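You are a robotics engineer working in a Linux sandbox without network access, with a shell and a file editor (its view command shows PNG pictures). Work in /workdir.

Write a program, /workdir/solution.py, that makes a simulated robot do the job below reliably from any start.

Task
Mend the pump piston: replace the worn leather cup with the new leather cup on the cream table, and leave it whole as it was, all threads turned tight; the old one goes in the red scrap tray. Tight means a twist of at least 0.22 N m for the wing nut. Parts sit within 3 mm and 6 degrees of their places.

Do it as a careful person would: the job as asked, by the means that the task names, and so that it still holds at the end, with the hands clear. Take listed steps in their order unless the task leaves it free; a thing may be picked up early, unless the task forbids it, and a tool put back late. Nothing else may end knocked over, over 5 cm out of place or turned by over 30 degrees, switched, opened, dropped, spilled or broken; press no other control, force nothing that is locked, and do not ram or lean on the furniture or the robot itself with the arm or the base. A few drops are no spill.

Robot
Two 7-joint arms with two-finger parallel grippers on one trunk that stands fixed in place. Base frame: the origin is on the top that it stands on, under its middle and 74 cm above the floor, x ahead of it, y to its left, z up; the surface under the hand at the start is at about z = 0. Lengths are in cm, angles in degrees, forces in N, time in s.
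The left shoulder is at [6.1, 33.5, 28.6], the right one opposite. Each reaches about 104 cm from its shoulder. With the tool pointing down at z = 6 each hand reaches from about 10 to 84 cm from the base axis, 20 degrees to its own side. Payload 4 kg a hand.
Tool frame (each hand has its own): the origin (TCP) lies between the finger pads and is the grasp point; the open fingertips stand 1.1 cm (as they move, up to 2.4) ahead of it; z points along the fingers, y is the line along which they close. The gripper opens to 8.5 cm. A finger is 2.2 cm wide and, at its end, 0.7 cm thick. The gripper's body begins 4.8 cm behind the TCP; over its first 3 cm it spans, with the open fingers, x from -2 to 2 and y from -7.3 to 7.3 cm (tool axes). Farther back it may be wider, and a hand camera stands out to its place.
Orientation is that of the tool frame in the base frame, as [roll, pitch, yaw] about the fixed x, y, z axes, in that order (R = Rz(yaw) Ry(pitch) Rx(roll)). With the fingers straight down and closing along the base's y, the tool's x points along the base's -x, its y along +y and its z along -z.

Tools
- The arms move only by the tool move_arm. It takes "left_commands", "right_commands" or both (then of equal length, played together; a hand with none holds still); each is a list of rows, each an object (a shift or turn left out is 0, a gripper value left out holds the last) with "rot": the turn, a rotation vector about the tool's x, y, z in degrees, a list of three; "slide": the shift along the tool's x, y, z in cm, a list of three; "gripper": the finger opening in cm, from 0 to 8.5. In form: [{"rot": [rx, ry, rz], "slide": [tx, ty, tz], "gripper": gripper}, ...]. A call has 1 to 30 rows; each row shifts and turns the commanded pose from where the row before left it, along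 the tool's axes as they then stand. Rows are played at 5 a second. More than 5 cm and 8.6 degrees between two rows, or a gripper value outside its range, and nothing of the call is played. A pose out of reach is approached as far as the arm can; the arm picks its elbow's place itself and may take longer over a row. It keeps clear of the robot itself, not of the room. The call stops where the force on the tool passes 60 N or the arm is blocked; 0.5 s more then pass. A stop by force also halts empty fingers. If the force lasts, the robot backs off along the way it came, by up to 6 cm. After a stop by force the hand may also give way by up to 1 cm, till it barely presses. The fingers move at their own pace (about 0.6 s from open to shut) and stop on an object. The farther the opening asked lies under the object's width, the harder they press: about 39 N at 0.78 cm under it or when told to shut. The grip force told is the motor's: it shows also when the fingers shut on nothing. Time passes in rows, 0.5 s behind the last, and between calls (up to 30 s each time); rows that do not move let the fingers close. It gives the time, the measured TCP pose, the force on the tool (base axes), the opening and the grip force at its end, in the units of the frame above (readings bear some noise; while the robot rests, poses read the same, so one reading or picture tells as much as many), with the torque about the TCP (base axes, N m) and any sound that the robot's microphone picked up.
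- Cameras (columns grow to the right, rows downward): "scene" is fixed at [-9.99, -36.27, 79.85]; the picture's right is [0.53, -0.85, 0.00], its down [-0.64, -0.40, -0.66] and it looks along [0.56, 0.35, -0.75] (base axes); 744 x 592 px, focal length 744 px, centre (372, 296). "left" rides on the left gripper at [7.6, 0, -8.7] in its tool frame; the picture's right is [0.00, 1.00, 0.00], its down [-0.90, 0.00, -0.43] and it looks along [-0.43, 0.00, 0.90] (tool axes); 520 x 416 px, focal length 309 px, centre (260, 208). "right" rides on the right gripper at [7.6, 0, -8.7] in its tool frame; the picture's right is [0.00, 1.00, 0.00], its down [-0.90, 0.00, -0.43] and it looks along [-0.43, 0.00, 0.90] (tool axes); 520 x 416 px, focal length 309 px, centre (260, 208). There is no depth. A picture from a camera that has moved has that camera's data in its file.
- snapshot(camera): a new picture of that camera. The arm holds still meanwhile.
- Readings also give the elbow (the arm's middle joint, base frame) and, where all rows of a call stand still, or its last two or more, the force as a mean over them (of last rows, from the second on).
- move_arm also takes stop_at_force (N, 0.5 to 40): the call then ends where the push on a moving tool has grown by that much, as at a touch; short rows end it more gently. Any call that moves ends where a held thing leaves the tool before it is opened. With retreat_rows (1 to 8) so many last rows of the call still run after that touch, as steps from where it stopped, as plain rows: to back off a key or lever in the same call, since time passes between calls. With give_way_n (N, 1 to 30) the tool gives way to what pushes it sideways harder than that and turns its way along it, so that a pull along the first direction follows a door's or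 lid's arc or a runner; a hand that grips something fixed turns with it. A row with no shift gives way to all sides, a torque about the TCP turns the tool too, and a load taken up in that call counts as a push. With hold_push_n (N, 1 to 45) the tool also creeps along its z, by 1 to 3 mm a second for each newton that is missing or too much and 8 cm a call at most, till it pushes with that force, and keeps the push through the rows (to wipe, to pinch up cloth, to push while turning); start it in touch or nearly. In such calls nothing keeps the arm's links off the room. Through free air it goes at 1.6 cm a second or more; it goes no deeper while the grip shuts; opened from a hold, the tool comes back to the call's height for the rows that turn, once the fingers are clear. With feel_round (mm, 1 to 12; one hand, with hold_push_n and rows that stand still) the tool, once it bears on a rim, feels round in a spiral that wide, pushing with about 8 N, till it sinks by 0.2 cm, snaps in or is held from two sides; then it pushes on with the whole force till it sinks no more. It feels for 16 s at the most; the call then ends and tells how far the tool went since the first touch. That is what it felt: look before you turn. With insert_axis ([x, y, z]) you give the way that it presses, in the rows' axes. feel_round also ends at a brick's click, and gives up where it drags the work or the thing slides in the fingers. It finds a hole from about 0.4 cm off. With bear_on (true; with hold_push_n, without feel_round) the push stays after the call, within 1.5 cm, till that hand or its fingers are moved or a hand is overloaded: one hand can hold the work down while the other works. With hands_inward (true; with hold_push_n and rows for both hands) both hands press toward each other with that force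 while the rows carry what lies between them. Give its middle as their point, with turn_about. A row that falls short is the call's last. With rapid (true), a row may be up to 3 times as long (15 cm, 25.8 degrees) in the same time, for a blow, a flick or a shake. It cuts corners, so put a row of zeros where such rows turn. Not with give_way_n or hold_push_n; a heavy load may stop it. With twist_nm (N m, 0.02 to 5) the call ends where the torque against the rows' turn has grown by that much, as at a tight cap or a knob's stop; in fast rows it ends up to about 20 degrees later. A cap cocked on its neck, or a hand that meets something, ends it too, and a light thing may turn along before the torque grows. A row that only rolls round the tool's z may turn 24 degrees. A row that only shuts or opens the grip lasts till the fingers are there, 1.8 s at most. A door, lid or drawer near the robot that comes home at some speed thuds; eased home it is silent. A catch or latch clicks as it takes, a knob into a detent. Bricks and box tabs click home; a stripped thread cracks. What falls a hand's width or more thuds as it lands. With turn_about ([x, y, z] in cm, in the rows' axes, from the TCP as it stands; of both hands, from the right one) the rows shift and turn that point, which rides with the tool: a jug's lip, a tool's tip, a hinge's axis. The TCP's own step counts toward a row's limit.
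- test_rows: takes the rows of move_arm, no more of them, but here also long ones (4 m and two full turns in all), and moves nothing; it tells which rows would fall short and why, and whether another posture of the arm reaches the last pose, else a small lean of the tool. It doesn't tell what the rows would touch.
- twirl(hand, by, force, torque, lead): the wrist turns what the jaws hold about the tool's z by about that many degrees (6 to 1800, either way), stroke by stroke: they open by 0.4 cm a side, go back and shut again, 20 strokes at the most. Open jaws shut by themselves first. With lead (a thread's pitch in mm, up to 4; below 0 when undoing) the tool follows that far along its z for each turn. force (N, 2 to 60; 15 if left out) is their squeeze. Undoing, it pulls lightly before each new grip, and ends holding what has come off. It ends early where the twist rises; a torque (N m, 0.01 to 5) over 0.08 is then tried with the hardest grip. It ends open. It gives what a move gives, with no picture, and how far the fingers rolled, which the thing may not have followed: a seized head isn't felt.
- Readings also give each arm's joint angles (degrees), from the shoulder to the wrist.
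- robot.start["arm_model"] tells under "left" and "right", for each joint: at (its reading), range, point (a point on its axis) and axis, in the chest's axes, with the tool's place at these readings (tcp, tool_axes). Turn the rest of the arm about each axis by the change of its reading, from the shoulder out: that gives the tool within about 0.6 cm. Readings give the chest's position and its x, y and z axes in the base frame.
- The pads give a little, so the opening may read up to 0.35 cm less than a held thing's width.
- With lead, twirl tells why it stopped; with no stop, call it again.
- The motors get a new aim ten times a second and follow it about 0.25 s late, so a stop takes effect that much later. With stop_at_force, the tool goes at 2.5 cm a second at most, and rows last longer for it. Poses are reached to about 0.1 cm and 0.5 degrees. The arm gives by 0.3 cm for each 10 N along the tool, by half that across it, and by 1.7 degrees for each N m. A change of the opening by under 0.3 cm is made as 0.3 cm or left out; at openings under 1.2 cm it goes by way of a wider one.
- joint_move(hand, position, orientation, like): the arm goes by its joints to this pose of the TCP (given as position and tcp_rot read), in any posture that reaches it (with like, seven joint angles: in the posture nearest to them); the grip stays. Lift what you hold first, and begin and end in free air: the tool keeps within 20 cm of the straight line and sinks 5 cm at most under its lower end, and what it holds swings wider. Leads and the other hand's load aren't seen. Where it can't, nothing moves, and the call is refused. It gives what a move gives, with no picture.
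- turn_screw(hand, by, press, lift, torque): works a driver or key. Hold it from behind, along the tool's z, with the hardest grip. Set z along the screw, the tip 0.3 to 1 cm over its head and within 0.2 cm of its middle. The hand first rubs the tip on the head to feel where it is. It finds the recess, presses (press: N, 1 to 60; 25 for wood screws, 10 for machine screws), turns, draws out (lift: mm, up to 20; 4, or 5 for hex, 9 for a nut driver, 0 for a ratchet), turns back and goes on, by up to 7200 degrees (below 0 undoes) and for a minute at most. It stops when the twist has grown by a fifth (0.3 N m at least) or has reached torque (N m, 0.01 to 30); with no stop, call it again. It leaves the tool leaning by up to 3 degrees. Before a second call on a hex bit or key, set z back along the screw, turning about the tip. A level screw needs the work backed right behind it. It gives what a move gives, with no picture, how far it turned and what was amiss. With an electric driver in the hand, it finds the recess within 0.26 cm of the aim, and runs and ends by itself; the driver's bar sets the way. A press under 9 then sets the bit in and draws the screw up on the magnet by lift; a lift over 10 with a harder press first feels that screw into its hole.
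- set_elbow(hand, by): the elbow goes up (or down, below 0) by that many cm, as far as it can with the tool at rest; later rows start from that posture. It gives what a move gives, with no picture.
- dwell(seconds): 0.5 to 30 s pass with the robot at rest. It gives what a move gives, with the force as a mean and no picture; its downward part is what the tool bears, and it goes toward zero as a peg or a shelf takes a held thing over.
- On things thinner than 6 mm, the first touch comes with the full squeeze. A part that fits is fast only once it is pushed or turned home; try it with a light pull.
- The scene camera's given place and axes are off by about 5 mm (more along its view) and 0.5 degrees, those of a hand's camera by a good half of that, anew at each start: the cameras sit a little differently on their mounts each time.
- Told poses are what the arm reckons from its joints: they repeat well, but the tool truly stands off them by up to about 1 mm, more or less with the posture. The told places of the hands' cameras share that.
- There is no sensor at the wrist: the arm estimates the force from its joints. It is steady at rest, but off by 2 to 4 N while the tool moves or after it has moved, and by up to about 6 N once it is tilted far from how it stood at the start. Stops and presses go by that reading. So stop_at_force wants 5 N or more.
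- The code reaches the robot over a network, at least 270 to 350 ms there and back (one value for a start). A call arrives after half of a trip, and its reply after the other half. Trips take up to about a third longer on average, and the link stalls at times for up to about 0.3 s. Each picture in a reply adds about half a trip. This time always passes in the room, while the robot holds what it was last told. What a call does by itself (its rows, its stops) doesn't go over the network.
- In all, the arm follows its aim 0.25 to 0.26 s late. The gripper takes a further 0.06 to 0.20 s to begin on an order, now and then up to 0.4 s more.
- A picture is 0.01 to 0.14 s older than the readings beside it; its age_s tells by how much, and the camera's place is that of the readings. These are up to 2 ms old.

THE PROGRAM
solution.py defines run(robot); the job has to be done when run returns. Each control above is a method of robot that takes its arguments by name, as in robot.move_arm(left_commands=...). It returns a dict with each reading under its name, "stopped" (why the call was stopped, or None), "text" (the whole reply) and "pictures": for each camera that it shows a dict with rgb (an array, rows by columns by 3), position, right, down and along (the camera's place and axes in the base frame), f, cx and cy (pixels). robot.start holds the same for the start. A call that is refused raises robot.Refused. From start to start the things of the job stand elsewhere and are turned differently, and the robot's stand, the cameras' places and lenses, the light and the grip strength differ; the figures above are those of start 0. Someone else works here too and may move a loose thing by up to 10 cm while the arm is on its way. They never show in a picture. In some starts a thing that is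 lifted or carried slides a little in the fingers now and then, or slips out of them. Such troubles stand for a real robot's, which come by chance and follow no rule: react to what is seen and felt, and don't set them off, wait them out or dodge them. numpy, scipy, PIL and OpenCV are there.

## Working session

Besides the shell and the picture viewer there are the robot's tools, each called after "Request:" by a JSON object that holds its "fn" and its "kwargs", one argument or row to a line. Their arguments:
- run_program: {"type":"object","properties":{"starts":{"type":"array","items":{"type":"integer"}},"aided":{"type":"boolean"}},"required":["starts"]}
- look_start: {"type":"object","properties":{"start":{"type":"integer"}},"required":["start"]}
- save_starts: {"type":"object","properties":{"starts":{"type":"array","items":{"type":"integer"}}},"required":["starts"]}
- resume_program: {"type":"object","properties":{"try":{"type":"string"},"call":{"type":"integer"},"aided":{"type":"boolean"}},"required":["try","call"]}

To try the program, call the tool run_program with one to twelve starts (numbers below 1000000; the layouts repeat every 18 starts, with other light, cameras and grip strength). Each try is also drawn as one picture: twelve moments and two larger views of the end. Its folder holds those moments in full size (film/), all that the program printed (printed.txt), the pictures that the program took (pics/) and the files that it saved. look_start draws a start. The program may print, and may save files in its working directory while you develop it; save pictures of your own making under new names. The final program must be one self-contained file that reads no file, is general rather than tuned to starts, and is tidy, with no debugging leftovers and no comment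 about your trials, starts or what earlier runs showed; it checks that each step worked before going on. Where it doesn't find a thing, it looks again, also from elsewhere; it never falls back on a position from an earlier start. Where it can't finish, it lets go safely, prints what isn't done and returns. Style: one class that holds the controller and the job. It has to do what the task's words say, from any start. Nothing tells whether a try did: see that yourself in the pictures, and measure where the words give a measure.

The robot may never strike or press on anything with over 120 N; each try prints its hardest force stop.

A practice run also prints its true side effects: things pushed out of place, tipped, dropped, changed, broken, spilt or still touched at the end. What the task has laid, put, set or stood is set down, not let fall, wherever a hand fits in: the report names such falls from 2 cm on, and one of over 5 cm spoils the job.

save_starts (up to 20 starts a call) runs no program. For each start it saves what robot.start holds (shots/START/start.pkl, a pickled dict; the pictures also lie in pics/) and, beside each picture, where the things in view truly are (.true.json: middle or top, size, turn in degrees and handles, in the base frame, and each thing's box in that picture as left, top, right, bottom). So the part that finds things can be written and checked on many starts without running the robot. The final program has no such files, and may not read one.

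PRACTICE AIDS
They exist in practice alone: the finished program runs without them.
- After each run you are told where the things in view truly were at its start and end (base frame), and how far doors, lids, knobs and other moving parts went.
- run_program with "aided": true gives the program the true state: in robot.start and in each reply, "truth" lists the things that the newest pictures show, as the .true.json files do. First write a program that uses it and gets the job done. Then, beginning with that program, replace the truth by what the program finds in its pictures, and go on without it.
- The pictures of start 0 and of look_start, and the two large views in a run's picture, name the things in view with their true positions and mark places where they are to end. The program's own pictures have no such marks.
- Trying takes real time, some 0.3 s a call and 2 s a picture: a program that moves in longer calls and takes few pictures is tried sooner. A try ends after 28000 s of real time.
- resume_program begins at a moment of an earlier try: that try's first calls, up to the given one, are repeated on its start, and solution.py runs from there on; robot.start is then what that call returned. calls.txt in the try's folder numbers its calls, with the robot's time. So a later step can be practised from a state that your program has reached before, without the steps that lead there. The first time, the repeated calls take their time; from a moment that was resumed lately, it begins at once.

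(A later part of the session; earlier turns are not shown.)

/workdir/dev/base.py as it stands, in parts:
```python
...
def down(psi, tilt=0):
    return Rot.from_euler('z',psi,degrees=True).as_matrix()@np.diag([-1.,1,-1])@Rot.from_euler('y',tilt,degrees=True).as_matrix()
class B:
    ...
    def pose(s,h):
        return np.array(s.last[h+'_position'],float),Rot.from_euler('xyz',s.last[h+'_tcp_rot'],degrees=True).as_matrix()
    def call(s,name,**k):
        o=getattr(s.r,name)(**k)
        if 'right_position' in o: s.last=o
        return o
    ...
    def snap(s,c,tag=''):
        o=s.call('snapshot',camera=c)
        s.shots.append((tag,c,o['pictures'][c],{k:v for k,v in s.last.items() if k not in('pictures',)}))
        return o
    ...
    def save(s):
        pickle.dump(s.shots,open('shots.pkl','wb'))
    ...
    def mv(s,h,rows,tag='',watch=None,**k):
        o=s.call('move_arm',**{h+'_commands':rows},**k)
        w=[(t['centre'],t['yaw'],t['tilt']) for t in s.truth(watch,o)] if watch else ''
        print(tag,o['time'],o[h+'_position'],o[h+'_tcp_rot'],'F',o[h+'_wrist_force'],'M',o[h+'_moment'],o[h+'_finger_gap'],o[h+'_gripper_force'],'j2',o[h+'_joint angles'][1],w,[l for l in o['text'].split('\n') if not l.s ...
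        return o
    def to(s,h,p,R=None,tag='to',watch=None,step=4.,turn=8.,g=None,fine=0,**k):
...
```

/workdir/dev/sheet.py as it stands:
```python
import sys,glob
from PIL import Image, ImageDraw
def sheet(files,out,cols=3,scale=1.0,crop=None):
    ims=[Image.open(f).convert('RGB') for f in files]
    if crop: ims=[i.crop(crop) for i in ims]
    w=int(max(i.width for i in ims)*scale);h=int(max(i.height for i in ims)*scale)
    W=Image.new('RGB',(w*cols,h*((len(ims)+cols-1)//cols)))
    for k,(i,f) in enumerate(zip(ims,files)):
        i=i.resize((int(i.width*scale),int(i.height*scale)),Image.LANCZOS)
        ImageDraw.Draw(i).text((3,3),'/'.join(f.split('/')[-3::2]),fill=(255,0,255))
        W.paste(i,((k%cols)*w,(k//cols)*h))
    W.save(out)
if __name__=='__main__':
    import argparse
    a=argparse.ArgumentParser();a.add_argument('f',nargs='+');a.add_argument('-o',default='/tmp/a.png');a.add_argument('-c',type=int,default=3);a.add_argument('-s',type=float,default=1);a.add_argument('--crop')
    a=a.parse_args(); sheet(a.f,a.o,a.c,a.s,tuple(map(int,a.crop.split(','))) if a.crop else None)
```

Request:
{"fn": "resume_program", "kwargs": {
  "try": "008_start0",
  "call": 102,
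  "aided": true
}}

```text
start 0: the program ran to its end; ended at 366 s after 99 calls; force stops 0; side effects: yd pump nut is still touched; picture: runs/009_start0/film.png
truly, at the start (base frame, cm): leather cup middle [35.0, -6.5, 5.0], turned 0.0 degrees; piston spacer middle [35.0, -6.5, 5.7], turned 0.0 degrees; leather cup middle [12.2, -1.9, 0.8], turned -97.0 degrees; brass follower middle [35.0, -6.5, 8.4], turned 0.0 degrees; wing nut middle [35.0, -6.5, 10.6], turned 0.0 degrees; worn leather cup middle [35.0, -6.5, 7.6], turned 0.0 degrees; pump scrap top [62.0, -1.5, 0.4], turned 0.0 degrees; leaflet middle [46.0, 28.8, 13.3], turned -10.0 degrees; red scrap tray middle [62.0, -1.5, 1.2], turned 0.0 degrees
truly, at the end (base frame, cm): leather cup middle [35.0, -6.5, 5.0], turned 0.0 degrees; piston spacer middle [35.0, -6.5, 5.7], turned 0.0 degrees; leather cup middle [35.0, -6.5, 7.6], turned -104.0 degrees; brass follower middle [34.9, -6.5, 8.4], turned -1.0 degrees; wing nut middle [35.0, -6.5, 11.6], turned -166.0 degrees; worn leather cup middle [62.0, -1.4, 1.2], turned -90.0 degrees; pump scrap top [62.0, -1.5, 0.4], turned 0.0 degrees; red scrap tray middle [62.0, -1.5, 1.2], turned 0.0 degrees; leaflet middle [46.0, 28.8, 13.3], turned -10.0 degrees
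ne 349.0 [35.19, -6.58, 13.71] [179.8, -0.2, -179.9] F [0.1, -0.4, -0.2] M [0.13, 0.11, 0.13] 2.08 38.9 j2 38.0  
to fine 350.1 [35.15, -6.69, 13.8] [179.9, 0.5, -179.9] F [0.5, -0.3, -0.2] M [0.23, 0.12, 0.1] 2.08 38.9 j2 37.4  
OFFSET [0.2, 0, 0]
touch 352.9 [35.12, -6.6, 13.17] [-180.0, 0.2, -179.9] F [0.0, 0.1, 1.9] M [-0.01, 0.16, 0.18] 2.08 38.9 j2 38.1 [([35.0, -6.5, 11.6], -177.0, 0)] ["stopped in row 10 (right hand): the force on the tool changed by as much as was asked; the commanded pose now lies on the row's line, as far along as the tool got"]
to 354.4 [35.13, -6.6, 13.17] [-180.0, 0.3, -179.9] F [-0.2, 0.9, 0.7] M [-0.06, 0.06, 0.19] 2.08 38.9 j2 38.1 [([35.0, -6.5, 11.6], -175.0, 0)] ["stopped in row 3 (right hand): the force on the tool changed by as much as was asked; the commanded pose now lies on the row's line, as far along as the tool got"]
to 355.6 [35.09, -6.58, 13.8] [-179.9, -0.2, 179.7] F [0.4, -0.8, -1.3] M [0.24, 0.11, -0.02] 2.08 39.3 j2 37.9  
OFFSET [0.1, 0, 0]
touch 358.1 [35.17, -6.6, 13.19] [-179.9, 0.0, 179.8] F [-0.3, 0.9, 0.2] M [-0.12, -0.08, 0.21] 2.08 38.9 j2 38.3 [([35.0, -6.5, 11.6], -175.0, 0)] ["stopped in row 8 (right hand): the force on the tool changed by as much as was asked; the commanded pose now lies on the row's line, as far along as the tool got"]
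to 359.6 [35.16, -6.6, 13.19] [179.9, -0.1, 179.8] F [0.0, -0.4, 0.1] M [0.15, -0.02, 0.12] 2.08 38.8 j2 38.3 [([35.0, -6.5, 11.6], -176.0, 0)] ["stopped in row 3 (right hand): the force on the tool changed by as much as was asked; the commanded pose now lies on the row's line, as far along as the tool got"]
to 360.8 [34.94, -6.54, 13.85] [-179.7, 0.2, -179.7] F [0.4, -0.2, -0.7] M [0.1, 0.2, -0.1] 2.08 38.6 j2 37.5  
to fine 361.9 [34.99, -6.58, 13.8] [179.9, -0.1, 179.7] F [0.1, 0.0, -1.0] M [0.13, 0.1, 0.05] 2.08 39.1 j2 37.6  
OFFSET [0, 0, 0]
touch 364.2 [35.08, -6.58, 13.21] [-180.0, 0.0, 179.7] F [0.5, -0.3, 0.0] M [0.05, -0.05, 0.21] 2.04 39.0 j2 38.1 [([35.0, -6.5, 11.6], -167.0, 0)] ["stopped in row 7 (right hand): the force on the tool changed by as much as was asked; the commanded pose now lies on the row's line, as far along as the tool got"]
to 365.6 [35.08, -6.58, 13.21] [-179.9, -0.1, 179.6] F [0.2, 1.7, 0.3] M [-0.18, 0.07, 0.13] 2.04 38.2 j2 38.2 [([35.0, -6.5, 11.6], -166.0, 0)] ["stopped in row 2 (right hand): the force on the tool changed by as much as was asked; the commanded pose now lies on the row's line, as far along as the tool got"]
```

```bash
cd /workdir; sed -E "s/\[\"stopped in row ([0-9]+) \(right hand\): the force on the tool changed.*/STOP row \1/; s/ M \[[^]]*\]//; s/ j2 [0-9.]+//; s/\(\[35.0, -6.5, 5.0\], 0.0, 0\), //" runs/009_start0/printed.txt | grep -v '^to fine' | head -72 | cut -c1-420;  python3 dev/sheet.py $(ls runs/009_start0/pics/*right.png | tail -14) -c 4 -s 1
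```

```text
to 207.4 [16.17, -1.9, 16.0] [179.7, -0.2, 0.0] F [0.3, 0.0, 0.5] 8.53 0.1  
to 209.6 [12.28, -1.93, 7.97] [-179.8, -0.1, -0.5] F [0.0, -0.2, 0.3] 7.52 0.1  
to 211.6 [12.15, -2.02, 2.31] [180.0, 0.0, -0.1] F [0.4, 0.8, 1.2] 7.52 0.1 [([12.2, -1.9, 0.8], -97.0, 0)] 
grip 214.8 [12.2, -2.0, 2.39] [-179.9, 0.0, 0.4] F [-0.9, -0.4, 4.1] 5.21 11.3 [([12.2, -1.9, 0.8], -97.0, 0)] 
to 217.1 [12.23, -1.97, 14.9] [-179.9, -0.1, 0.0] F [1.1, -1.1, -1.0] 5.21 11.1 [([12.2, -1.9, 13.4], -98.0, 0)] 
to 220.7 [34.97, -6.62, 14.92] [179.9, 0.0, 0.0] F [-0.2, 1.4, -0.2] 5.21 10.8 [([35.0, -6.5, 13.4], -98.0, 0)] 
to 223.1 [35.43, -6.59, 13.56] [179.9, 0.1, 0.0] F [-0.1, -0.1, 0.5] 5.21 11.2  
OFFSET [0.3, 0, 0]
touch 228.6 [35.39, -6.6, 12.91] [179.9, 0.1, 0.0] F [-1.2, -0.1, 0.2] 5.21 11.3 [([35.4, -6.5, 11.4], -98.0, 3)] STOP row 11
to 229.8 [35.42, -6.61, 13.72] [-180.0, 0.0, 0.0] F [-0.6, -0.7, -0.9] 5.21 11.4  
to 230.9 [35.1, -6.62, 13.38] [179.9, 0.1, 0.0] F [1.2, -0.8, -0.9] 5.21 11.0  
OFFSET [0.2, 0, 0]
touch 236.8 [35.16, -6.6, 12.13] [179.9, 0.1, 0.0] F [0.2, -1.1, 0.3] 5.21 11.5 [([35.1, -6.5, 10.6], -98.0, 6)] 
to 238.2 [35.18, -6.59, 13.62] [-180.0, 0.0, 0.0] F [-0.8, -1.3, -0.9] 5.21 11.2  
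to 239.4 [35.16, -6.6, 13.44] [179.9, 0.1, 0.0] F [-0.7, -0.8, -0.8] 5.21 11.4  
OFFSET [0.12, 0, 0]
touch 245.2 [35.09, -6.59, 12.14] [-179.7, -0.1, -0.2] F [0.4, -2.3, 1.2] 5.17 10.8 [([35.0, -6.5, 10.6], -98.0, 5)] 
to 246.7 [35.09, -6.46, 13.67] [-179.7, 0.0, -0.1] F [-0.8, -0.8, -0.6] 5.21 10.9  
to 247.8 [35.01, -6.37, 13.42] [179.7, 0.2, 0.2] F [-0.7, -0.7, 0.1] 5.21 11.6  
OFFSET [0, 0.2, 0]
touch 252.1 [34.98, -6.4, 12.98] [179.8, 0.2, -0.3] F [0.5, 0.8, 1.5] 5.21 11.1 [([35.0, -6.3, 11.4], -99.0, 4)] STOP row 7
to 253.3 [34.96, -6.43, 13.61] [180.0, -0.2, 0.2] F [-1.3, 0.8, -1.0] 5.21 10.9  
to 254.5 [35.05, -6.46, 13.56] [-179.9, 0.3, -0.2] F [-0.6, 0.5, 1.2] 5.21 10.9  
OFFSET [0, 0.12, 0]
touch 259.4 [34.95, -6.43, 12.99] [179.6, 0.1, 0.4] F [-0.5, 0.4, 0.7] 5.21 11.1 [([34.9, -6.3, 11.4], -98.0, 3)] STOP row 9
to 260.7 [34.98, -6.42, 13.57] [-179.7, -0.1, -0.1] F [0.4, 1.0, -1.2] 5.21 11.1  
to 261.8 [35.32, -6.4, 13.27] [179.8, -0.2, -0.1] F [-1.6, 0.5, 0.0] 5.21 10.8  
feel 273.1 [35.13, -6.58, 8.93] [-179.7, -0.2, 0.0] F [-0.5, -0.6, 1.4] 5.12 9.4 [([35.1, -6.5, 7.7], -103.0, 2)] ['the right tool went since the first touch: [-0.05, -0.17, -4.0]', 'stopped in row 5 (right hand): it sank and bears again, or is held from two sides; the commanded pose is now the measured one']
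touch 275.6 [35.13, -6.58, 8.9] [-179.7, -0.1, 0.0] F [-0.3, 0.1, 1.0] 5.12 9.1 [([35.1, -6.5, 7.7], -103.0, 2)] STOP row 4
open 277.6 [35.13, -6.57, 8.9] [-179.7, -0.1, 0.0] F [-0.1, 0.3, 0.8] 7.03 0.1 [([35.0, -6.5, 7.6], -103.0, 0)] 
to 279.1 [34.96, -6.6, 16.04] [-179.7, -0.2, 0.0] F [0.3, -0.9, -0.1] 7.03 0.1 [([35.0, -6.5, 7.6], -103.0, 0)] 
to 282.3 [45.12, -21.91, 16.03] [179.6, 0.0, 0.0] F [-0.6, -0.1, 0.5] 4.03 0.0  
to 285.3 [45.16, -22.01, 3.29] [-179.7, 0.1, 0.0] F [-0.7, 0.4, 0.1] 4.03 0.1  
grip 288.0 [45.04, -21.98, 3.31] [179.9, -0.2, 0.0] F [0.1, 0.2, 1.0] 2.39 39.1 [([45.1, -21.9, 1.2], 0.0, 0)] 
to 290.4 [45.15, -22.06, 16.0] [-179.9, 0.2, 0.0] F [-0.7, -0.4, -0.5] 2.39 38.4 [([45.2, -22.0, 13.9], 0.0, 1)] 
to 292.3 [34.95, -6.53, 15.87] [-180.0, 0.2, -0.1] F [0.0, -0.3, -0.9] 2.39 38.3 [([35.0, -6.4, 13.8], 0.0, 0)] 
to 294.8 [35.2, -6.61, 14.67] [179.7, -0.1, 0.0] F [-0.8, -0.1, -1.2] 2.39 38.9  
OFFSET [0.2, 0, 0]
touch 300.1 [35.24, -6.56, 13.9] [-179.9, 0.2, 0.0] F [-0.8, 0.8, 1.2] 2.39 39.0 [([35.3, -6.5, 11.8], 0.0, 1)] STOP row 11
to 301.4 [35.16, -6.6, 14.62] [179.6, -0.1, 0.0] F [-0.1, 0.6, -1.1] 2.39 39.1  
to 302.5 [35.17, -6.6, 14.57] [-179.9, 0.2, 0.0] F [-0.5, 0.2, -0.5] 2.39 38.7  
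OFFSET [0.12, 0, 0]
touch 308.3 [35.04, -6.57, 13.22] [179.8, -0.1, 0.1] F [-2.1, 0.1, 0.7] 2.39 39.1 [([35.1, -6.5, 11.1], 0.0, 0)] 
to 309.9 [35.12, -6.54, 14.59] [179.9, -0.3, 0.0] F [-0.9, -0.3, -1.5] 2.39 39.1  
to 311.0 [34.73, -6.43, 14.42] [-179.7, 0.0, 0.0] F [-1.1, 0.1, -1.1] 2.39 38.1  
feel 318.6 [34.9, -6.66, 12.27] [-179.9, -0.2, 0.1] F [-1.5, 0.0, 1.6] 2.39 38.6 [([35.0, -6.6, 10.2], 0.0, 0)] ['the right tool went since the first touch: [0.18, -0.26, -1.61]', 'stopped in row 5 (right hand): it sank and bears again, or is held from two sides; the commanded pose is now the measured one']
down 320.6 [34.9, -6.67, 12.27] [-179.9, -0.1, 0.0] F [-1.3, -0.1, 1.6] 2.39 38.7 [([35.0, -6.6, 10.2], 0.0, 0)] STOP row 3
touch 322.4 [34.89, -6.67, 12.27] [-179.9, -0.1, 0.1] F [-1.2, 0.0, 1.8] 2.39 38.6 [([34.9, -6.6, 10.2], 0.0, 0)] STOP row 5
open 324.3 [34.9, -6.67, 12.26] [-179.9, -0.1, 0.1] F [-1.1, 0.1, 1.2] 2.92 0.1 [([34.9, -6.5, 8.4], -1.0, 0)] 
to 325.5 [34.98, -6.58, 16.04] [-179.9, -0.2, 0.0] F [0.6, -0.4, -0.9] 2.92 0.1 [([34.9, -6.5, 8.4], -1.0, 0)] 
to 329.4 [35.06, -22.15, 16.03] [-179.9, 0.1, 90.2] F [-0.4, 0.0, 0.3] 3.99 0.0  
to 333.4 [35.14, -22.01, 7.96] [-179.9, -0.2, 179.8] F [-0.4, -0.3, 1.2] 3.99 0.1  
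to 334.8 [35.03, -22.09, 2.62] [-180.0, -0.3, 179.7] F [0.4, 0.4, 0.7] 3.99 0.1  
grip 337.4 [35.15, -22.02, 2.66] [179.8, 0.2, -179.8] F [-0.1, 0.3, 0.9] 2.08 38.7 [([35.1, -21.9, 1.1], -180.0, 0)] 
to 339.0 [35.06, -22.02, 14.96] [180.0, 0.2, -179.8] F [0.4, -0.4, -0.3] 2.08 38.1 [([35.1, -21.9, 13.4], -180.0, 0)] 
to 340.7 [35.04, -6.59, 14.93] [-179.7, 0.0, 180.0] F [-0.2, -0.7, 0.0] 2.08 39.2 [([35.0, -6.5, 13.3], 180.0, 0)] 
to 342.4 [35.31, -6.6, 13.83] [179.8, -0.2, -179.9] F [-0.8, -0.5, 1.2] 2.08 38.9  
OFFSET [0.3, 0, 0]
touch 345.5 [35.37, -6.62, 13.23] [179.8, -0.2, -179.9] F [-0.5, 1.4, 1.4] 2.08 38.8 [([35.3, -6.5, 11.6], 180.0, 1)] STOP row 11
to 346.8 [35.34, -6.6, 13.76] [-179.8, 0.1, 179.6] F [-0.3, 0.9, -1.0] 2.08 39.0 [([35.3, -6.5, 12.2], 179.0, 1)] 
to 347.9 [35.24, -6.57, 13.9] [179.9, -0.1, 180.0] F [1.2, -0.7, -0.8] 2.08 38.6  
OFFSET [0.2, 0, 0]
touch 352.9 [35.12, -6.6, 13.17] [-180.0, 0.2, -179.9] F [0.0, 0.1, 1.9] 2.08 38.9 [([35.0, -6.5, 11.6], -177.0, 0)] STOP row 10
to 354.4 [35.13, -6.6, 13.17] [-180.0, 0.3, -179.9] F [-0.2, 0.9, 0.7] 2.08 38.9 [([35.0, -6.5, 11.6], -175.0, 0)] STOP row 3
to 355.6 [35.09, -6.58, 13.8] [-179.9, -0.2, 179.7] F [0.4, -0.8, -1.3] 2.08 39.3  
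OFFSET [0.1, 0, 0]
touch 358.1 [35.17, -6.6, 13.19] [-179.9, 0.0, 179.8] F [-0.3, 0.9, 0.2] 2.08 38.9 [([35.0, -6.5, 11.6], -175.0, 0)] STOP row 8
to 359.6 [35.16, -6.6, 13.19] [179.9, -0.1, 179.8] F [0.0, -0.4, 0.1] 2.08 38.8 [([35.0, -6.5, 11.6], -176.0, 0)] STOP row 3
to 360.8 [34.94, -6.54, 13.85] [-179.7, 0.2, -179.7] F [0.4, -0.2, -0.7] 2.08 38.6  
OFFSET [0, 0, 0]
touch 364.2 [35.08, -6.58, 13.21] [-180.0, 0.0, 179.7] F [0.5, -0.3, 0.0] 2.04 39.0 [([35.0, -6.5, 11.6], -167.0, 0)] STOP row 7
to 365.6 [35.08, -6.58, 13.21] [-179.9, -0.1, 179.6] F [0.2, 1.7, 0.3] 2.04 38.2 [([35.0, -6.5, 11.6], -166.0, 0)] STOP row 2
```

View /tmp/a.png

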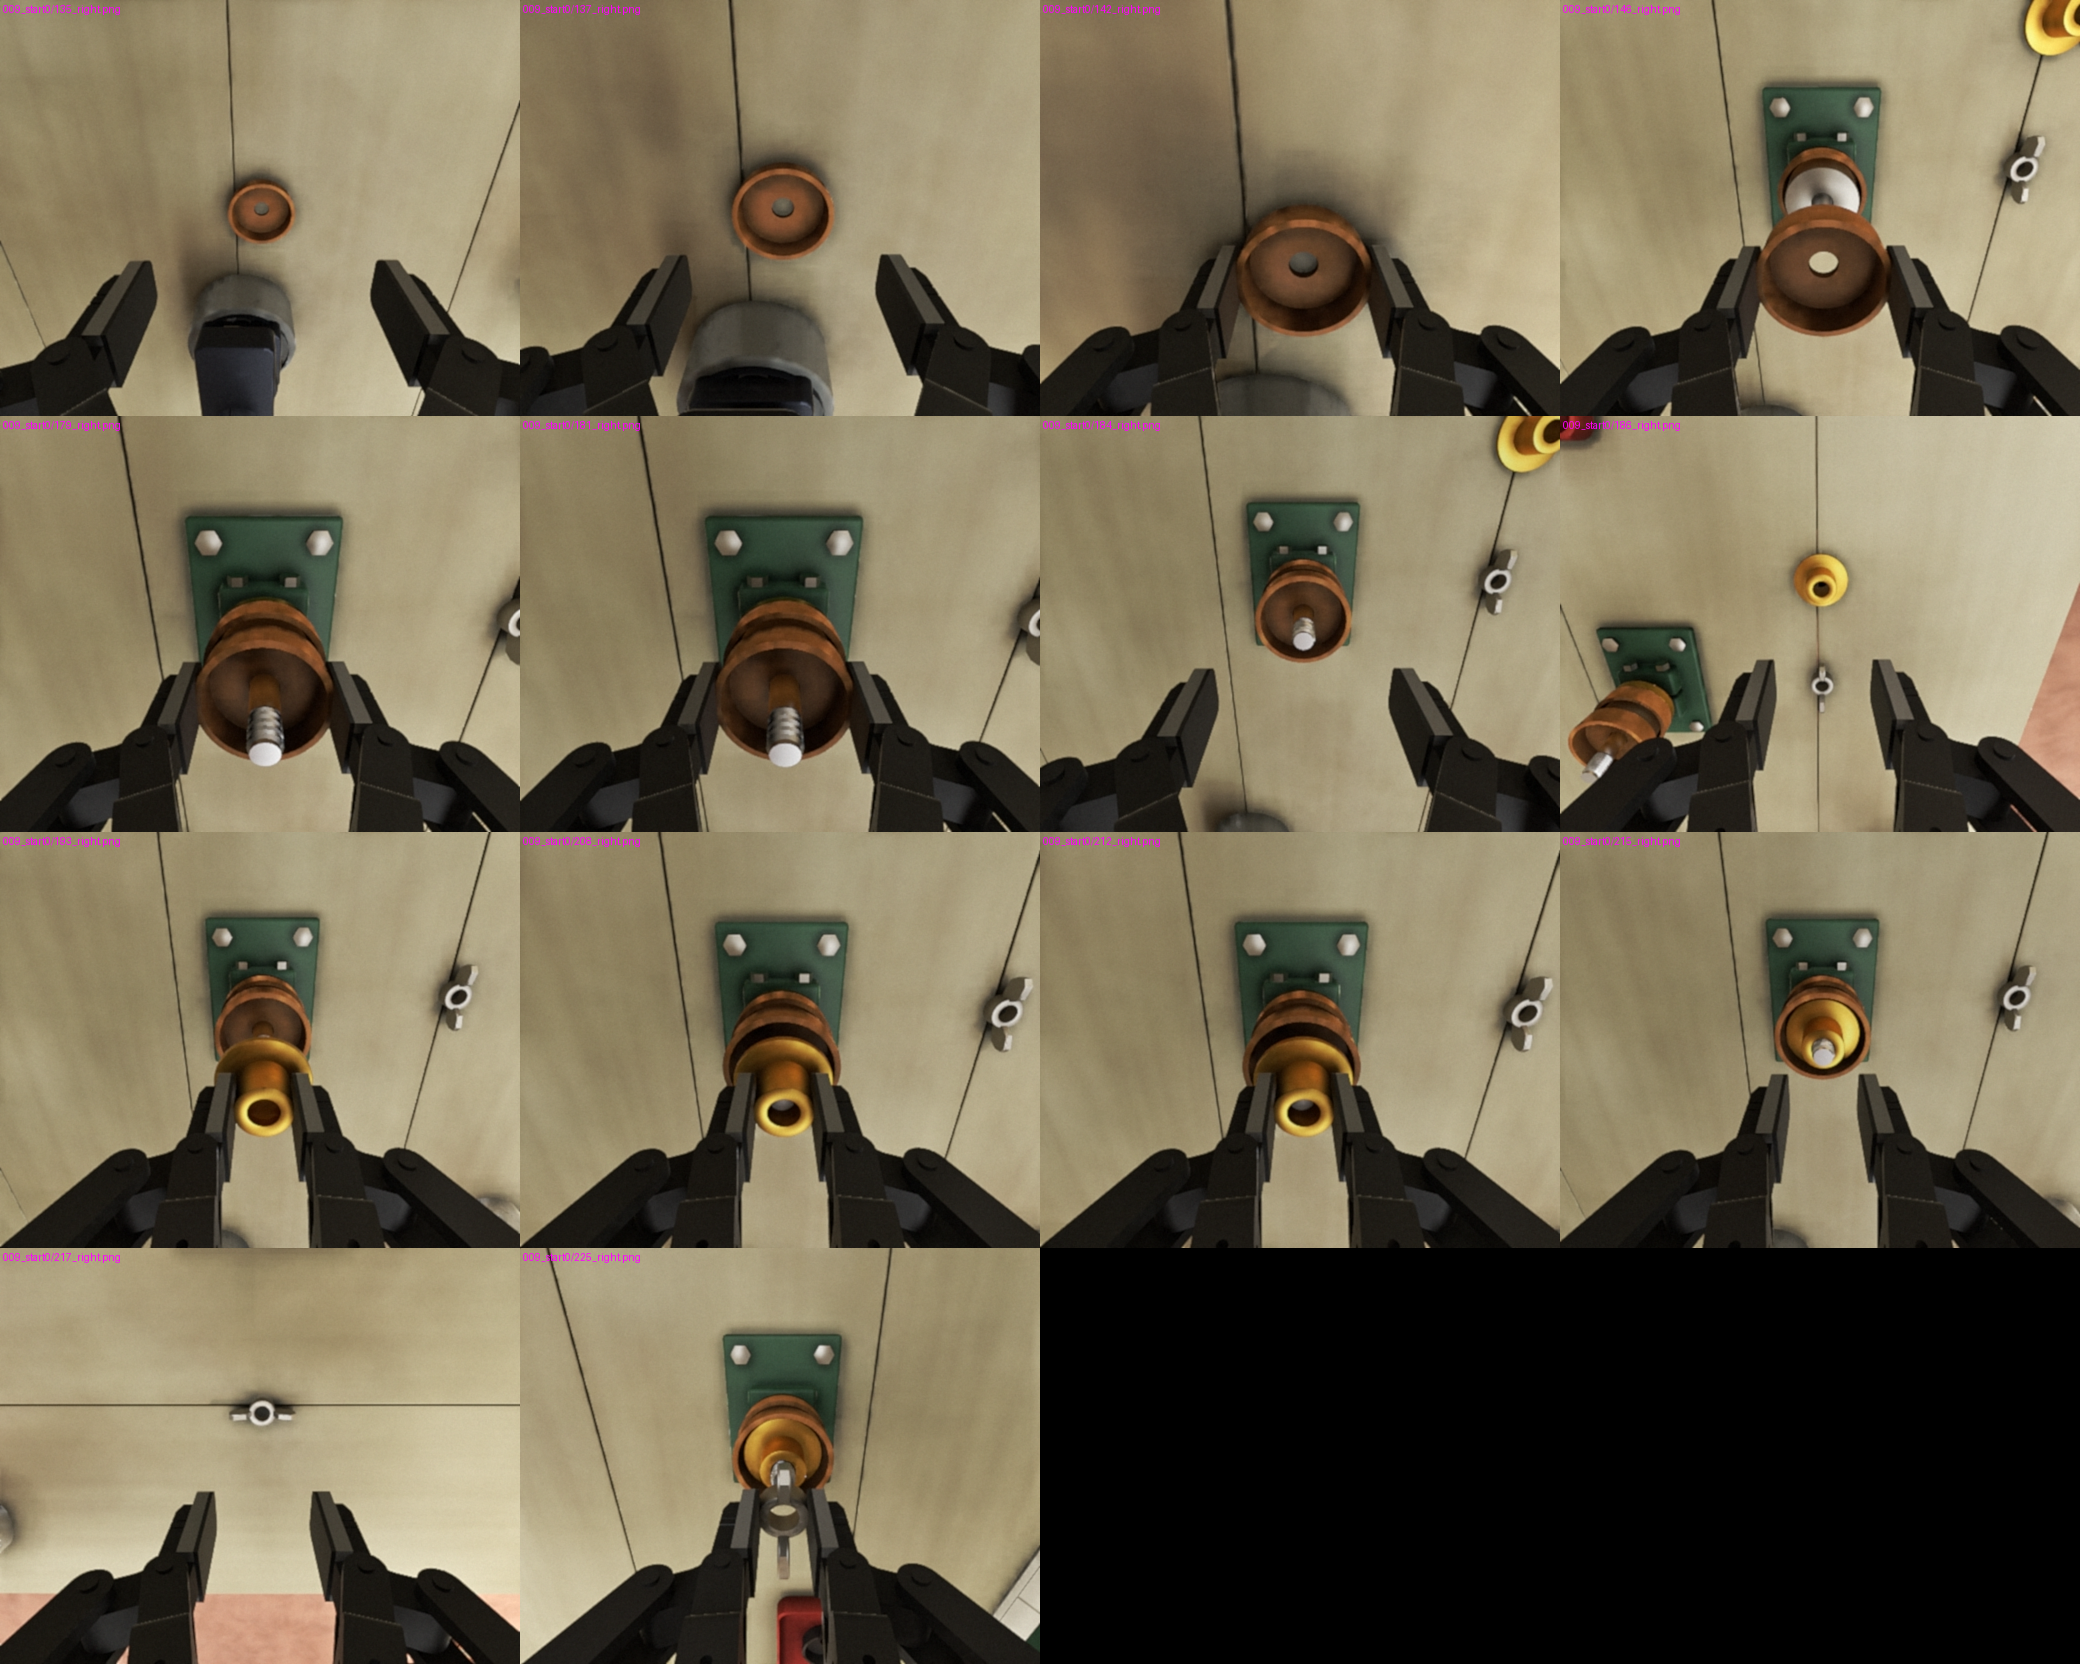

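```bash
cd /workdir; tail -4 runs/009_start0/calls.txt; cat dev/base.py > solution.py; cat >> solution.py <<'E'
def run(robot):
    b=B(robot); h='right'; N='wing nut'
    b.last=b.call('dwell',seconds=0.5)
    c=np.array([35,-6.59,0])
    b.to(h,c+[0,0,13.9],down(0))
    b.to(h,c+[0,0,13.9],down(-40),watch=N,fine=1)
    b.to(h,c+[0,0,12.6],tag='touch',watch=N,step=0.1,stop_at_force=6)
    z=b.pose(h)[0][2]
    for k in range(14):
        o=b.mv(h,[{'rot':[0,0,12],'slide':[0,0,0.0875/15]}]*15,f'stroke{k}',N,twist_nm=0.3)
        if o['stopped']: break
        if k==0:
            b.mv(h,[{'slide':[0,0,-0.1]}]*2,'pull',N); b.mv(h,[{'slide':[0,0,0.2]}],'unpull',N)
        z-=0.0875
        b.mv(h,[{'gripper':6.2}]+[{'rot':[0,0,-12]}]*15,'back')
        b.to(h,c+[0,0,z],down(-40))
        b.mv(h,[{'gripper':0}],'grip')
    b.snap(h)
    for i in range(14):
        o=b.mv(h,[{'rot':[0,0,4]}],'tight',N)
        if o['right_moment'][2]>1.0: break
    b.snap(h)
    b.mv(h,[{'gripper':6.2}],'open',N)
    b.snap(h)
    b.to(h,c+[0,0,30])
    b.to('left',[28,27,60],down(0))
    b.snap('scene')
    print(b.last['text'])
    b.save()
E
```

```text
198 360.8 s move_arm
199 361.9 s move_arm
200 364.2 s move_arm
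201 365.6 s move_arm
```

Request:
{"fn": "resume_program", "kwargs": {
  "try": "009_start0",
  "call": 186,
  "aided": true
}}

```text
start 0: the program ran to its end; ended at 495 s after 62 calls; force stops 0; side effects: none; picture: runs/010_start0/film.png
truly, at the start (base frame, cm): leather cup middle [35.0, -6.5, 5.0], turned 0.0 degrees; piston spacer middle [35.0, -6.5, 5.7], turned 0.0 degrees; leather cup middle [12.2, -1.9, 0.8], turned -97.0 degrees; brass follower middle [35.0, -6.5, 8.4], turned 0.0 degrees; wing nut middle [35.0, -6.5, 10.6], turned 0.0 degrees; worn leather cup middle [35.0, -6.5, 7.6], turned 0.0 degrees; pump scrap top [62.0, -1.5, 0.4], turned 0.0 degrees; leaflet middle [46.0, 28.8, 13.3], turned -10.0 degrees; red scrap tray middle [62.0, -1.5, 1.2], turned 0.0 degrees
truly, at the end (base frame, cm): leather cup middle [35.0, -6.5, 5.0], turned 0.0 degrees; piston spacer middle [35.0, -6.5, 5.7], turned 0.0 degrees; leather cup middle [35.0, -6.5, 7.6], turned -104.0 degrees; brass follower middle [34.9, -6.5, 8.4], turned -1.0 degrees; wing nut middle [35.0, -6.5, 10.6], turned -40.0 degrees; worn leather cup middle [62.0, -1.4, 1.2], turned -90.0 degrees; pump scrap top [62.0, -1.5, 0.4], turned 0.0 degrees; red scrap tray middle [62.0, -1.5, 1.2], turned 0.0 degrees; leaflet middle [46.0, 28.8, 13.3], turned -10.0 degrees
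.9 j2 25.4 [([35.0, -6.5, 10.6], -34.0, 0)] 
back 478.4 [34.95, -6.55, 12.2] [180.0, 0.0, 140.0] F [0.1, 0.0, 0.7] M [0.08, 0.17, 0.05] 6.24 0.1 j2 33.3  
to 479.4 [35.04, -6.63, 12.23] [180.0, 0.0, 139.7] F [0.1, -0.1, 0.2] M [0.04, 0.14, 0.01] 6.24 0.1 j2 33.3  
grip 480.9 [35.03, -6.62, 12.22] [180.0, 0.0, 139.7] F [-0.2, -1.1, 2.1] M [0.08, 0.19, 0.02] 2.08 38.7 j2 33.3  
stroke11 482.5 [35.02, -6.64, 12.2] [-179.9, 0.0, 119.3] F [-0.3, -0.6, -0.3] M [0.04, 0.0, -0.18] 1.91 38.7 j2 31.4 [([35.0, -6.5, 10.6], -38.0, 0)] ['stopped in row 4 (right hand): the torque grew by the amount asked; the commanded pose is now the measured one']
tight 484.3 [35.0, -6.6, 12.2] [-179.9, 0.1, 116.7] F [-1.0, 0.4, -0.6] M [-0.02, -0.07, 0.47] 1.95 39.1 j2 31.2 [([35.0, -6.5, 10.6], -38.0, 0)] 
tight 485.4 [34.99, -6.59, 12.2] [-179.9, 0.0, 112.5] F [0.9, -0.5, 0.3] M [0.14, 0.18, 0.4] 1.99 38.7 j2 30.9 [([35.0, -6.5, 10.6], -38.0, 0)] 
tight 486.5 [34.99, -6.58, 12.2] [-179.9, 0.0, 109.1] F [-0.3, -0.4, 0.2] M [-0.05, -0.05, 0.67] 2.04 38.4 j2 30.7 [([35.0, -6.5, 10.6], -38.0, 0)] 
tight 487.5 [34.99, -6.58, 12.2] [-179.9, 0.1, 105.7] F [0.0, -0.9, 1.9] M [0.22, 0.15, 1.24] 2.08 39.2 j2 30.4 [([35.0, -6.5, 10.6], -39.0, 0)] 
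open 489.5 [34.98, -6.6, 12.15] [-179.9, 0.0, 104.0] F [-0.3, 0.4, 0.7] M [-0.01, 0.05, 0.07] 6.19 0.0 j2 30.3 [([35.0, -6.5, 10.6], -40.0, 0)] 
to 492.0 [35.01, -6.55, 30.07] [180.0, 0.0, 104.0] F [0.3, 0.0, -0.3] M [0.2, 0.05, -0.04] 6.19 0.0 j2 16.6  
to 494.0 [33.15, 26.17, 54.36] [-180.0, 0.1, 180.0] F [-0.4, 0.8, -0.4] M [-0.19, -0.06, -0.07] 8.53 0.0 j2 0.8  
time: 494.0
left_position: [33.15, 26.17, 54.36]
left_tcp_rot: [-180.0, 0.1, 180.0]
left_wrist_force: [-0.4, 0.8, -0.4]
left_moment: [-0.19, -0.06, -0.07]
left_finger_gap: 8.53
left_gripper_force: 0.0
left_joint angles: [-5.9, 0.8, -20.2, 61.5, 0.3, 117.7, 165.8]
left_elbow: [6.31, 33.6, 70.7]
left hand out of reach, approached as far as the arm can: row 5 (row 5: joint 6 at its end (1 is at the shoulder); short by 3.8 cm and 0.0 degrees)
right_position: [35.02, -6.57, 30.03]
right_tcp_rot: [-179.9, 0.1, 104.0]
right_wrist_force: [0.3, -0.2, -0.2]
right_moment: [0.21, 0.08, -0.01]
right_finger_gap: 6.19
right_gripper_force: 0.0
right_joint angles: [11.1, 16.8, -41.0, 92.5, 11.3, 75.2, 50.1]
right_elbow: [17.59, -31.41, 69.0]
left joints allow a turn about the tool's z of: [10.0, -340.0]
chest position: [-0.01, -0.02, 28.58]
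chest axes: [[1.0, 0.0, 0.0], [0.0, 1.0, 0.0], [0.0, 0.0, 1.0]]
```

```bash
cd /workdir; sed -E "s/\[\"stopped in row ([0-9]+) \(right hand\): the force on the tool changed.*/STOP row \1/" runs/010_start0/printed.txt | grep -v '^back\|^grip' | head -32 | cut -c1-220;  python3 dev/sheet.py $(ls runs/010_start0/pics/*.png | tail -4) -c 4 -s 0.9
```

```text
to 343.7 [34.98, -6.57, 13.92] [179.8, -0.2, 179.6] F [1.2, -0.2, 0.1] M [0.13, 0.17, 0.12] 2.08 38.9 j2 37.6  
to 345.6 [35.03, -6.58, 13.88] [-179.9, -0.1, 140.3] F [-0.5, -0.6, -1.3] M [0.16, -0.06, 0.06] 2.08 38.5 j2 32.8 [([35.0, -6.5, 12.3], 140.0, 0)] 
touch 348.4 [35.02, -6.62, 13.19] [-179.8, -0.1, 140.4] F [-0.7, -1.1, 1.1] M [0.12, 0.08, 0.14] 2.08 39.0 j2 33.4 [([35.0, -6.5, 11.6], 140.0, 0)] STOP row 10
stroke0 352.3 [34.95, -6.56, 13.11] [179.9, 0.1, -39.8] F [-4.0, -1.3, 2.8] M [0.1, 0.1, 0.19] 2.08 38.7 j2 24.6 [([35.0, -6.5, 11.5], -40.0, 0)] 
pull 353.6 [34.94, -6.56, 13.11] [180.0, -0.2, -40.1] F [-3.1, -0.3, -2.5] M [0.21, 0.12, 0.15] 2.08 38.7 j2 24.6 [([35.0, -6.5, 11.5], -40.0, 0)] 
unpull 354.7 [34.94, -6.56, 13.11] [179.9, -0.2, -40.1] F [-3.5, -0.6, 0.0] M [0.18, 0.14, 0.14] 2.08 39.0 j2 24.6 [([35.0, -6.5, 11.5], -40.0, 0)] 
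to 360.4 [35.0, -6.51, 13.08] [-179.8, -0.3, 140.2] F [-1.0, 0.0, 1.8] M [0.1, -0.09, -0.01] 6.24 0.0 j2 33.5  
stroke1 366.0 [35.01, -6.61, 12.99] [-179.9, 0.2, -40.3] F [0.5, -3.0, 1.2] M [0.05, -0.05, 0.1] 2.08 39.3 j2 24.7 [([35.0, -6.5, 11.4], 139.0, 0)] 
to 371.6 [34.91, -6.61, 13.0] [179.9, -0.2, 139.9] F [-0.4, 0.5, 0.3] M [0.01, 0.12, 0.11] 6.28 0.1 j2 33.2  
stroke2 378.4 [34.99, -6.63, 12.99] [180.0, -0.1, -40.2] F [0.4, 0.4, 4.0] M [-0.02, 0.12, 0.12] 2.08 39.2 j2 24.7 [([35.0, -6.5, 11.3], -41.0, 0)] 
to 383.9 [35.0, -6.59, 12.95] [-179.8, 0.2, 139.9] F [-0.3, -0.3, 0.3] M [0.09, 0.13, -0.01] 6.19 0.0 j2 33.3  
stroke3 389.4 [34.98, -6.62, 12.82] [-179.8, -0.2, -40.4] F [0.4, 0.4, 3.6] M [0.08, 0.09, 0.04] 2.08 38.4 j2 24.7 [([35.0, -6.5, 11.2], 139.0, 0)] 
to 395.0 [35.03, -6.58, 12.88] [179.9, 0.1, 139.8] F [0.0, -1.1, 0.1] M [0.32, 0.06, 0.02] 6.24 0.1 j2 33.1  
stroke4 402.4 [35.01, -6.61, 12.78] [-179.8, 0.2, -40.4] F [-0.1, -0.9, 3.3] M [0.12, 0.24, 0.1] 2.08 38.3 j2 24.8 [([35.0, -6.5, 11.1], -41.0, 0)] 
to 408.0 [35.01, -6.6, 12.8] [-179.8, -0.2, 139.7] F [0.4, -0.1, 0.3] M [0.04, 0.25, 0.05] 6.24 0.1 j2 33.5  
stroke5 413.5 [34.96, -6.59, 12.68] [-180.0, 0.1, -40.4] F [-0.8, -1.2, 2.8] M [0.19, 0.13, 0.11] 2.08 38.6 j2 25.0 [([35.0, -6.5, 11.1], 139.0, 0)] 
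to 419.2 [34.92, -6.62, 12.62] [-180.0, 0.0, 139.7] F [1.1, -0.8, 0.7] M [0.24, 0.3, 0.02] 6.19 0.1 j2 33.3  
stroke6 427.4 [35.0, -6.62, 12.53] [-179.8, 0.0, -40.4] F [0.4, -0.1, 2.5] M [0.12, -0.04, 0.1] 2.08 38.7 j2 25.0 [([35.0, -6.5, 11.0], -41.0, 0)] 
to 432.9 [35.05, -6.55, 12.58] [-179.8, 0.2, 139.9] F [-0.3, -1.1, 0.2] M [0.21, -0.06, 0.02] 6.24 0.0 j2 33.6  
stroke7 440.2 [34.94, -6.56, 12.49] [179.8, 0.1, -40.2] F [-2.3, 2.4, 3.5] M [0.04, 0.12, -0.01] 2.08 38.9 j2 25.4 [([35.0, -6.5, 10.9], 139.0, 0)] 
to 445.8 [34.99, -6.56, 12.45] [-179.9, -0.1, 139.8] F [0.8, -1.5, 1.1] M [0.3, 0.08, 0.0] 6.19 0.2 j2 33.8  
stroke8 451.3 [35.0, -6.61, 12.43] [-179.9, 0.1, -40.3] F [1.2, -3.1, 3.6] M [0.26, 0.24, 0.17] 2.08 38.7 j2 25.2 [([35.0, -6.5, 10.8], -42.0, 0)] 
to 456.9 [35.01, -6.57, 12.35] [179.8, 0.1, 140.0] F [0.4, -0.2, -0.7] M [0.1, 0.04, 0.07] 6.19 0.0 j2 33.7  
stroke9 462.4 [34.95, -6.62, 12.32] [-179.6, -0.2, -40.4] F [0.1, -0.6, 4.3] M [0.07, 0.13, 0.1] 2.08 39.5 j2 25.2 [([35.0, -6.5, 10.7], 138.0, 0)] 
to 468.1 [34.97, -6.57, 12.39] [-179.7, 0.2, 140.2] F [0.3, -0.4, -0.4] M [0.14, 0.09, -0.02] 6.24 0.0 j2 33.8  
stroke10 473.4 [34.99, -6.6, 12.26] [-180.0, -0.2, -40.1] F [-0.4, -1.1, 2.2] M [0.01, 0.03, 0.15] 2.08 38.9 j2 25.4 [([35.0, -6.5, 10.6], -34.0, 0)] 
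to 479.4 [35.04, -6.63, 12.23] [180.0, 0.0, 139.7] F [0.1, -0.1, 0.2] M [0.04, 0.14, 0.01] 6.24 0.1 j2 33.3  
stroke11 482.5 [35.02, -6.64, 12.2] [-179.9, 0.0, 119.3] F [-0.3, -0.6, -0.3] M [0.04, 0.0, -0.18] 1.91 38.7 j2 31.4 [([35.0, -6.5, 10.6], -38.0, 0)] ['stopped in row 4 (right hand): the torque grew by the amount asked; 
tight 484.3 [35.0, -6.6, 12.2] [-179.9, 0.1, 116.7] F [-1.0, 0.4, -0.6] M [-0.02, -0.07, 0.47] 1.95 39.1 j2 31.2 [([35.0, -6.5, 10.6], -38.0, 0)] 
tight 485.4 [34.99, -6.59, 12.2] [-179.9, 0.0, 112.5] F [0.9, -0.5, 0.3] M [0.14, 0.18, 0.4] 1.99 38.7 j2 30.9 [([35.0, -6.5, 10.6], -38.0, 0)] 
tight 486.5 [34.99, -6.58, 12.2] [-179.9, 0.0, 109.1] F [-0.3, -0.4, 0.2] M [-0.05, -0.05, 0.67] 2.04 38.4 j2 30.7 [([35.0, -6.5, 10.6], -38.0, 0)] 
tight 487.5 [34.99, -6.58, 12.2] [-179.9, 0.1, 105.7] F [0.0, -0.9, 1.9] M [0.22, 0.15, 1.24] 2.08 39.2 j2 30.4 [([35.0, -6.5, 10.6], -39.0, 0)] 
```

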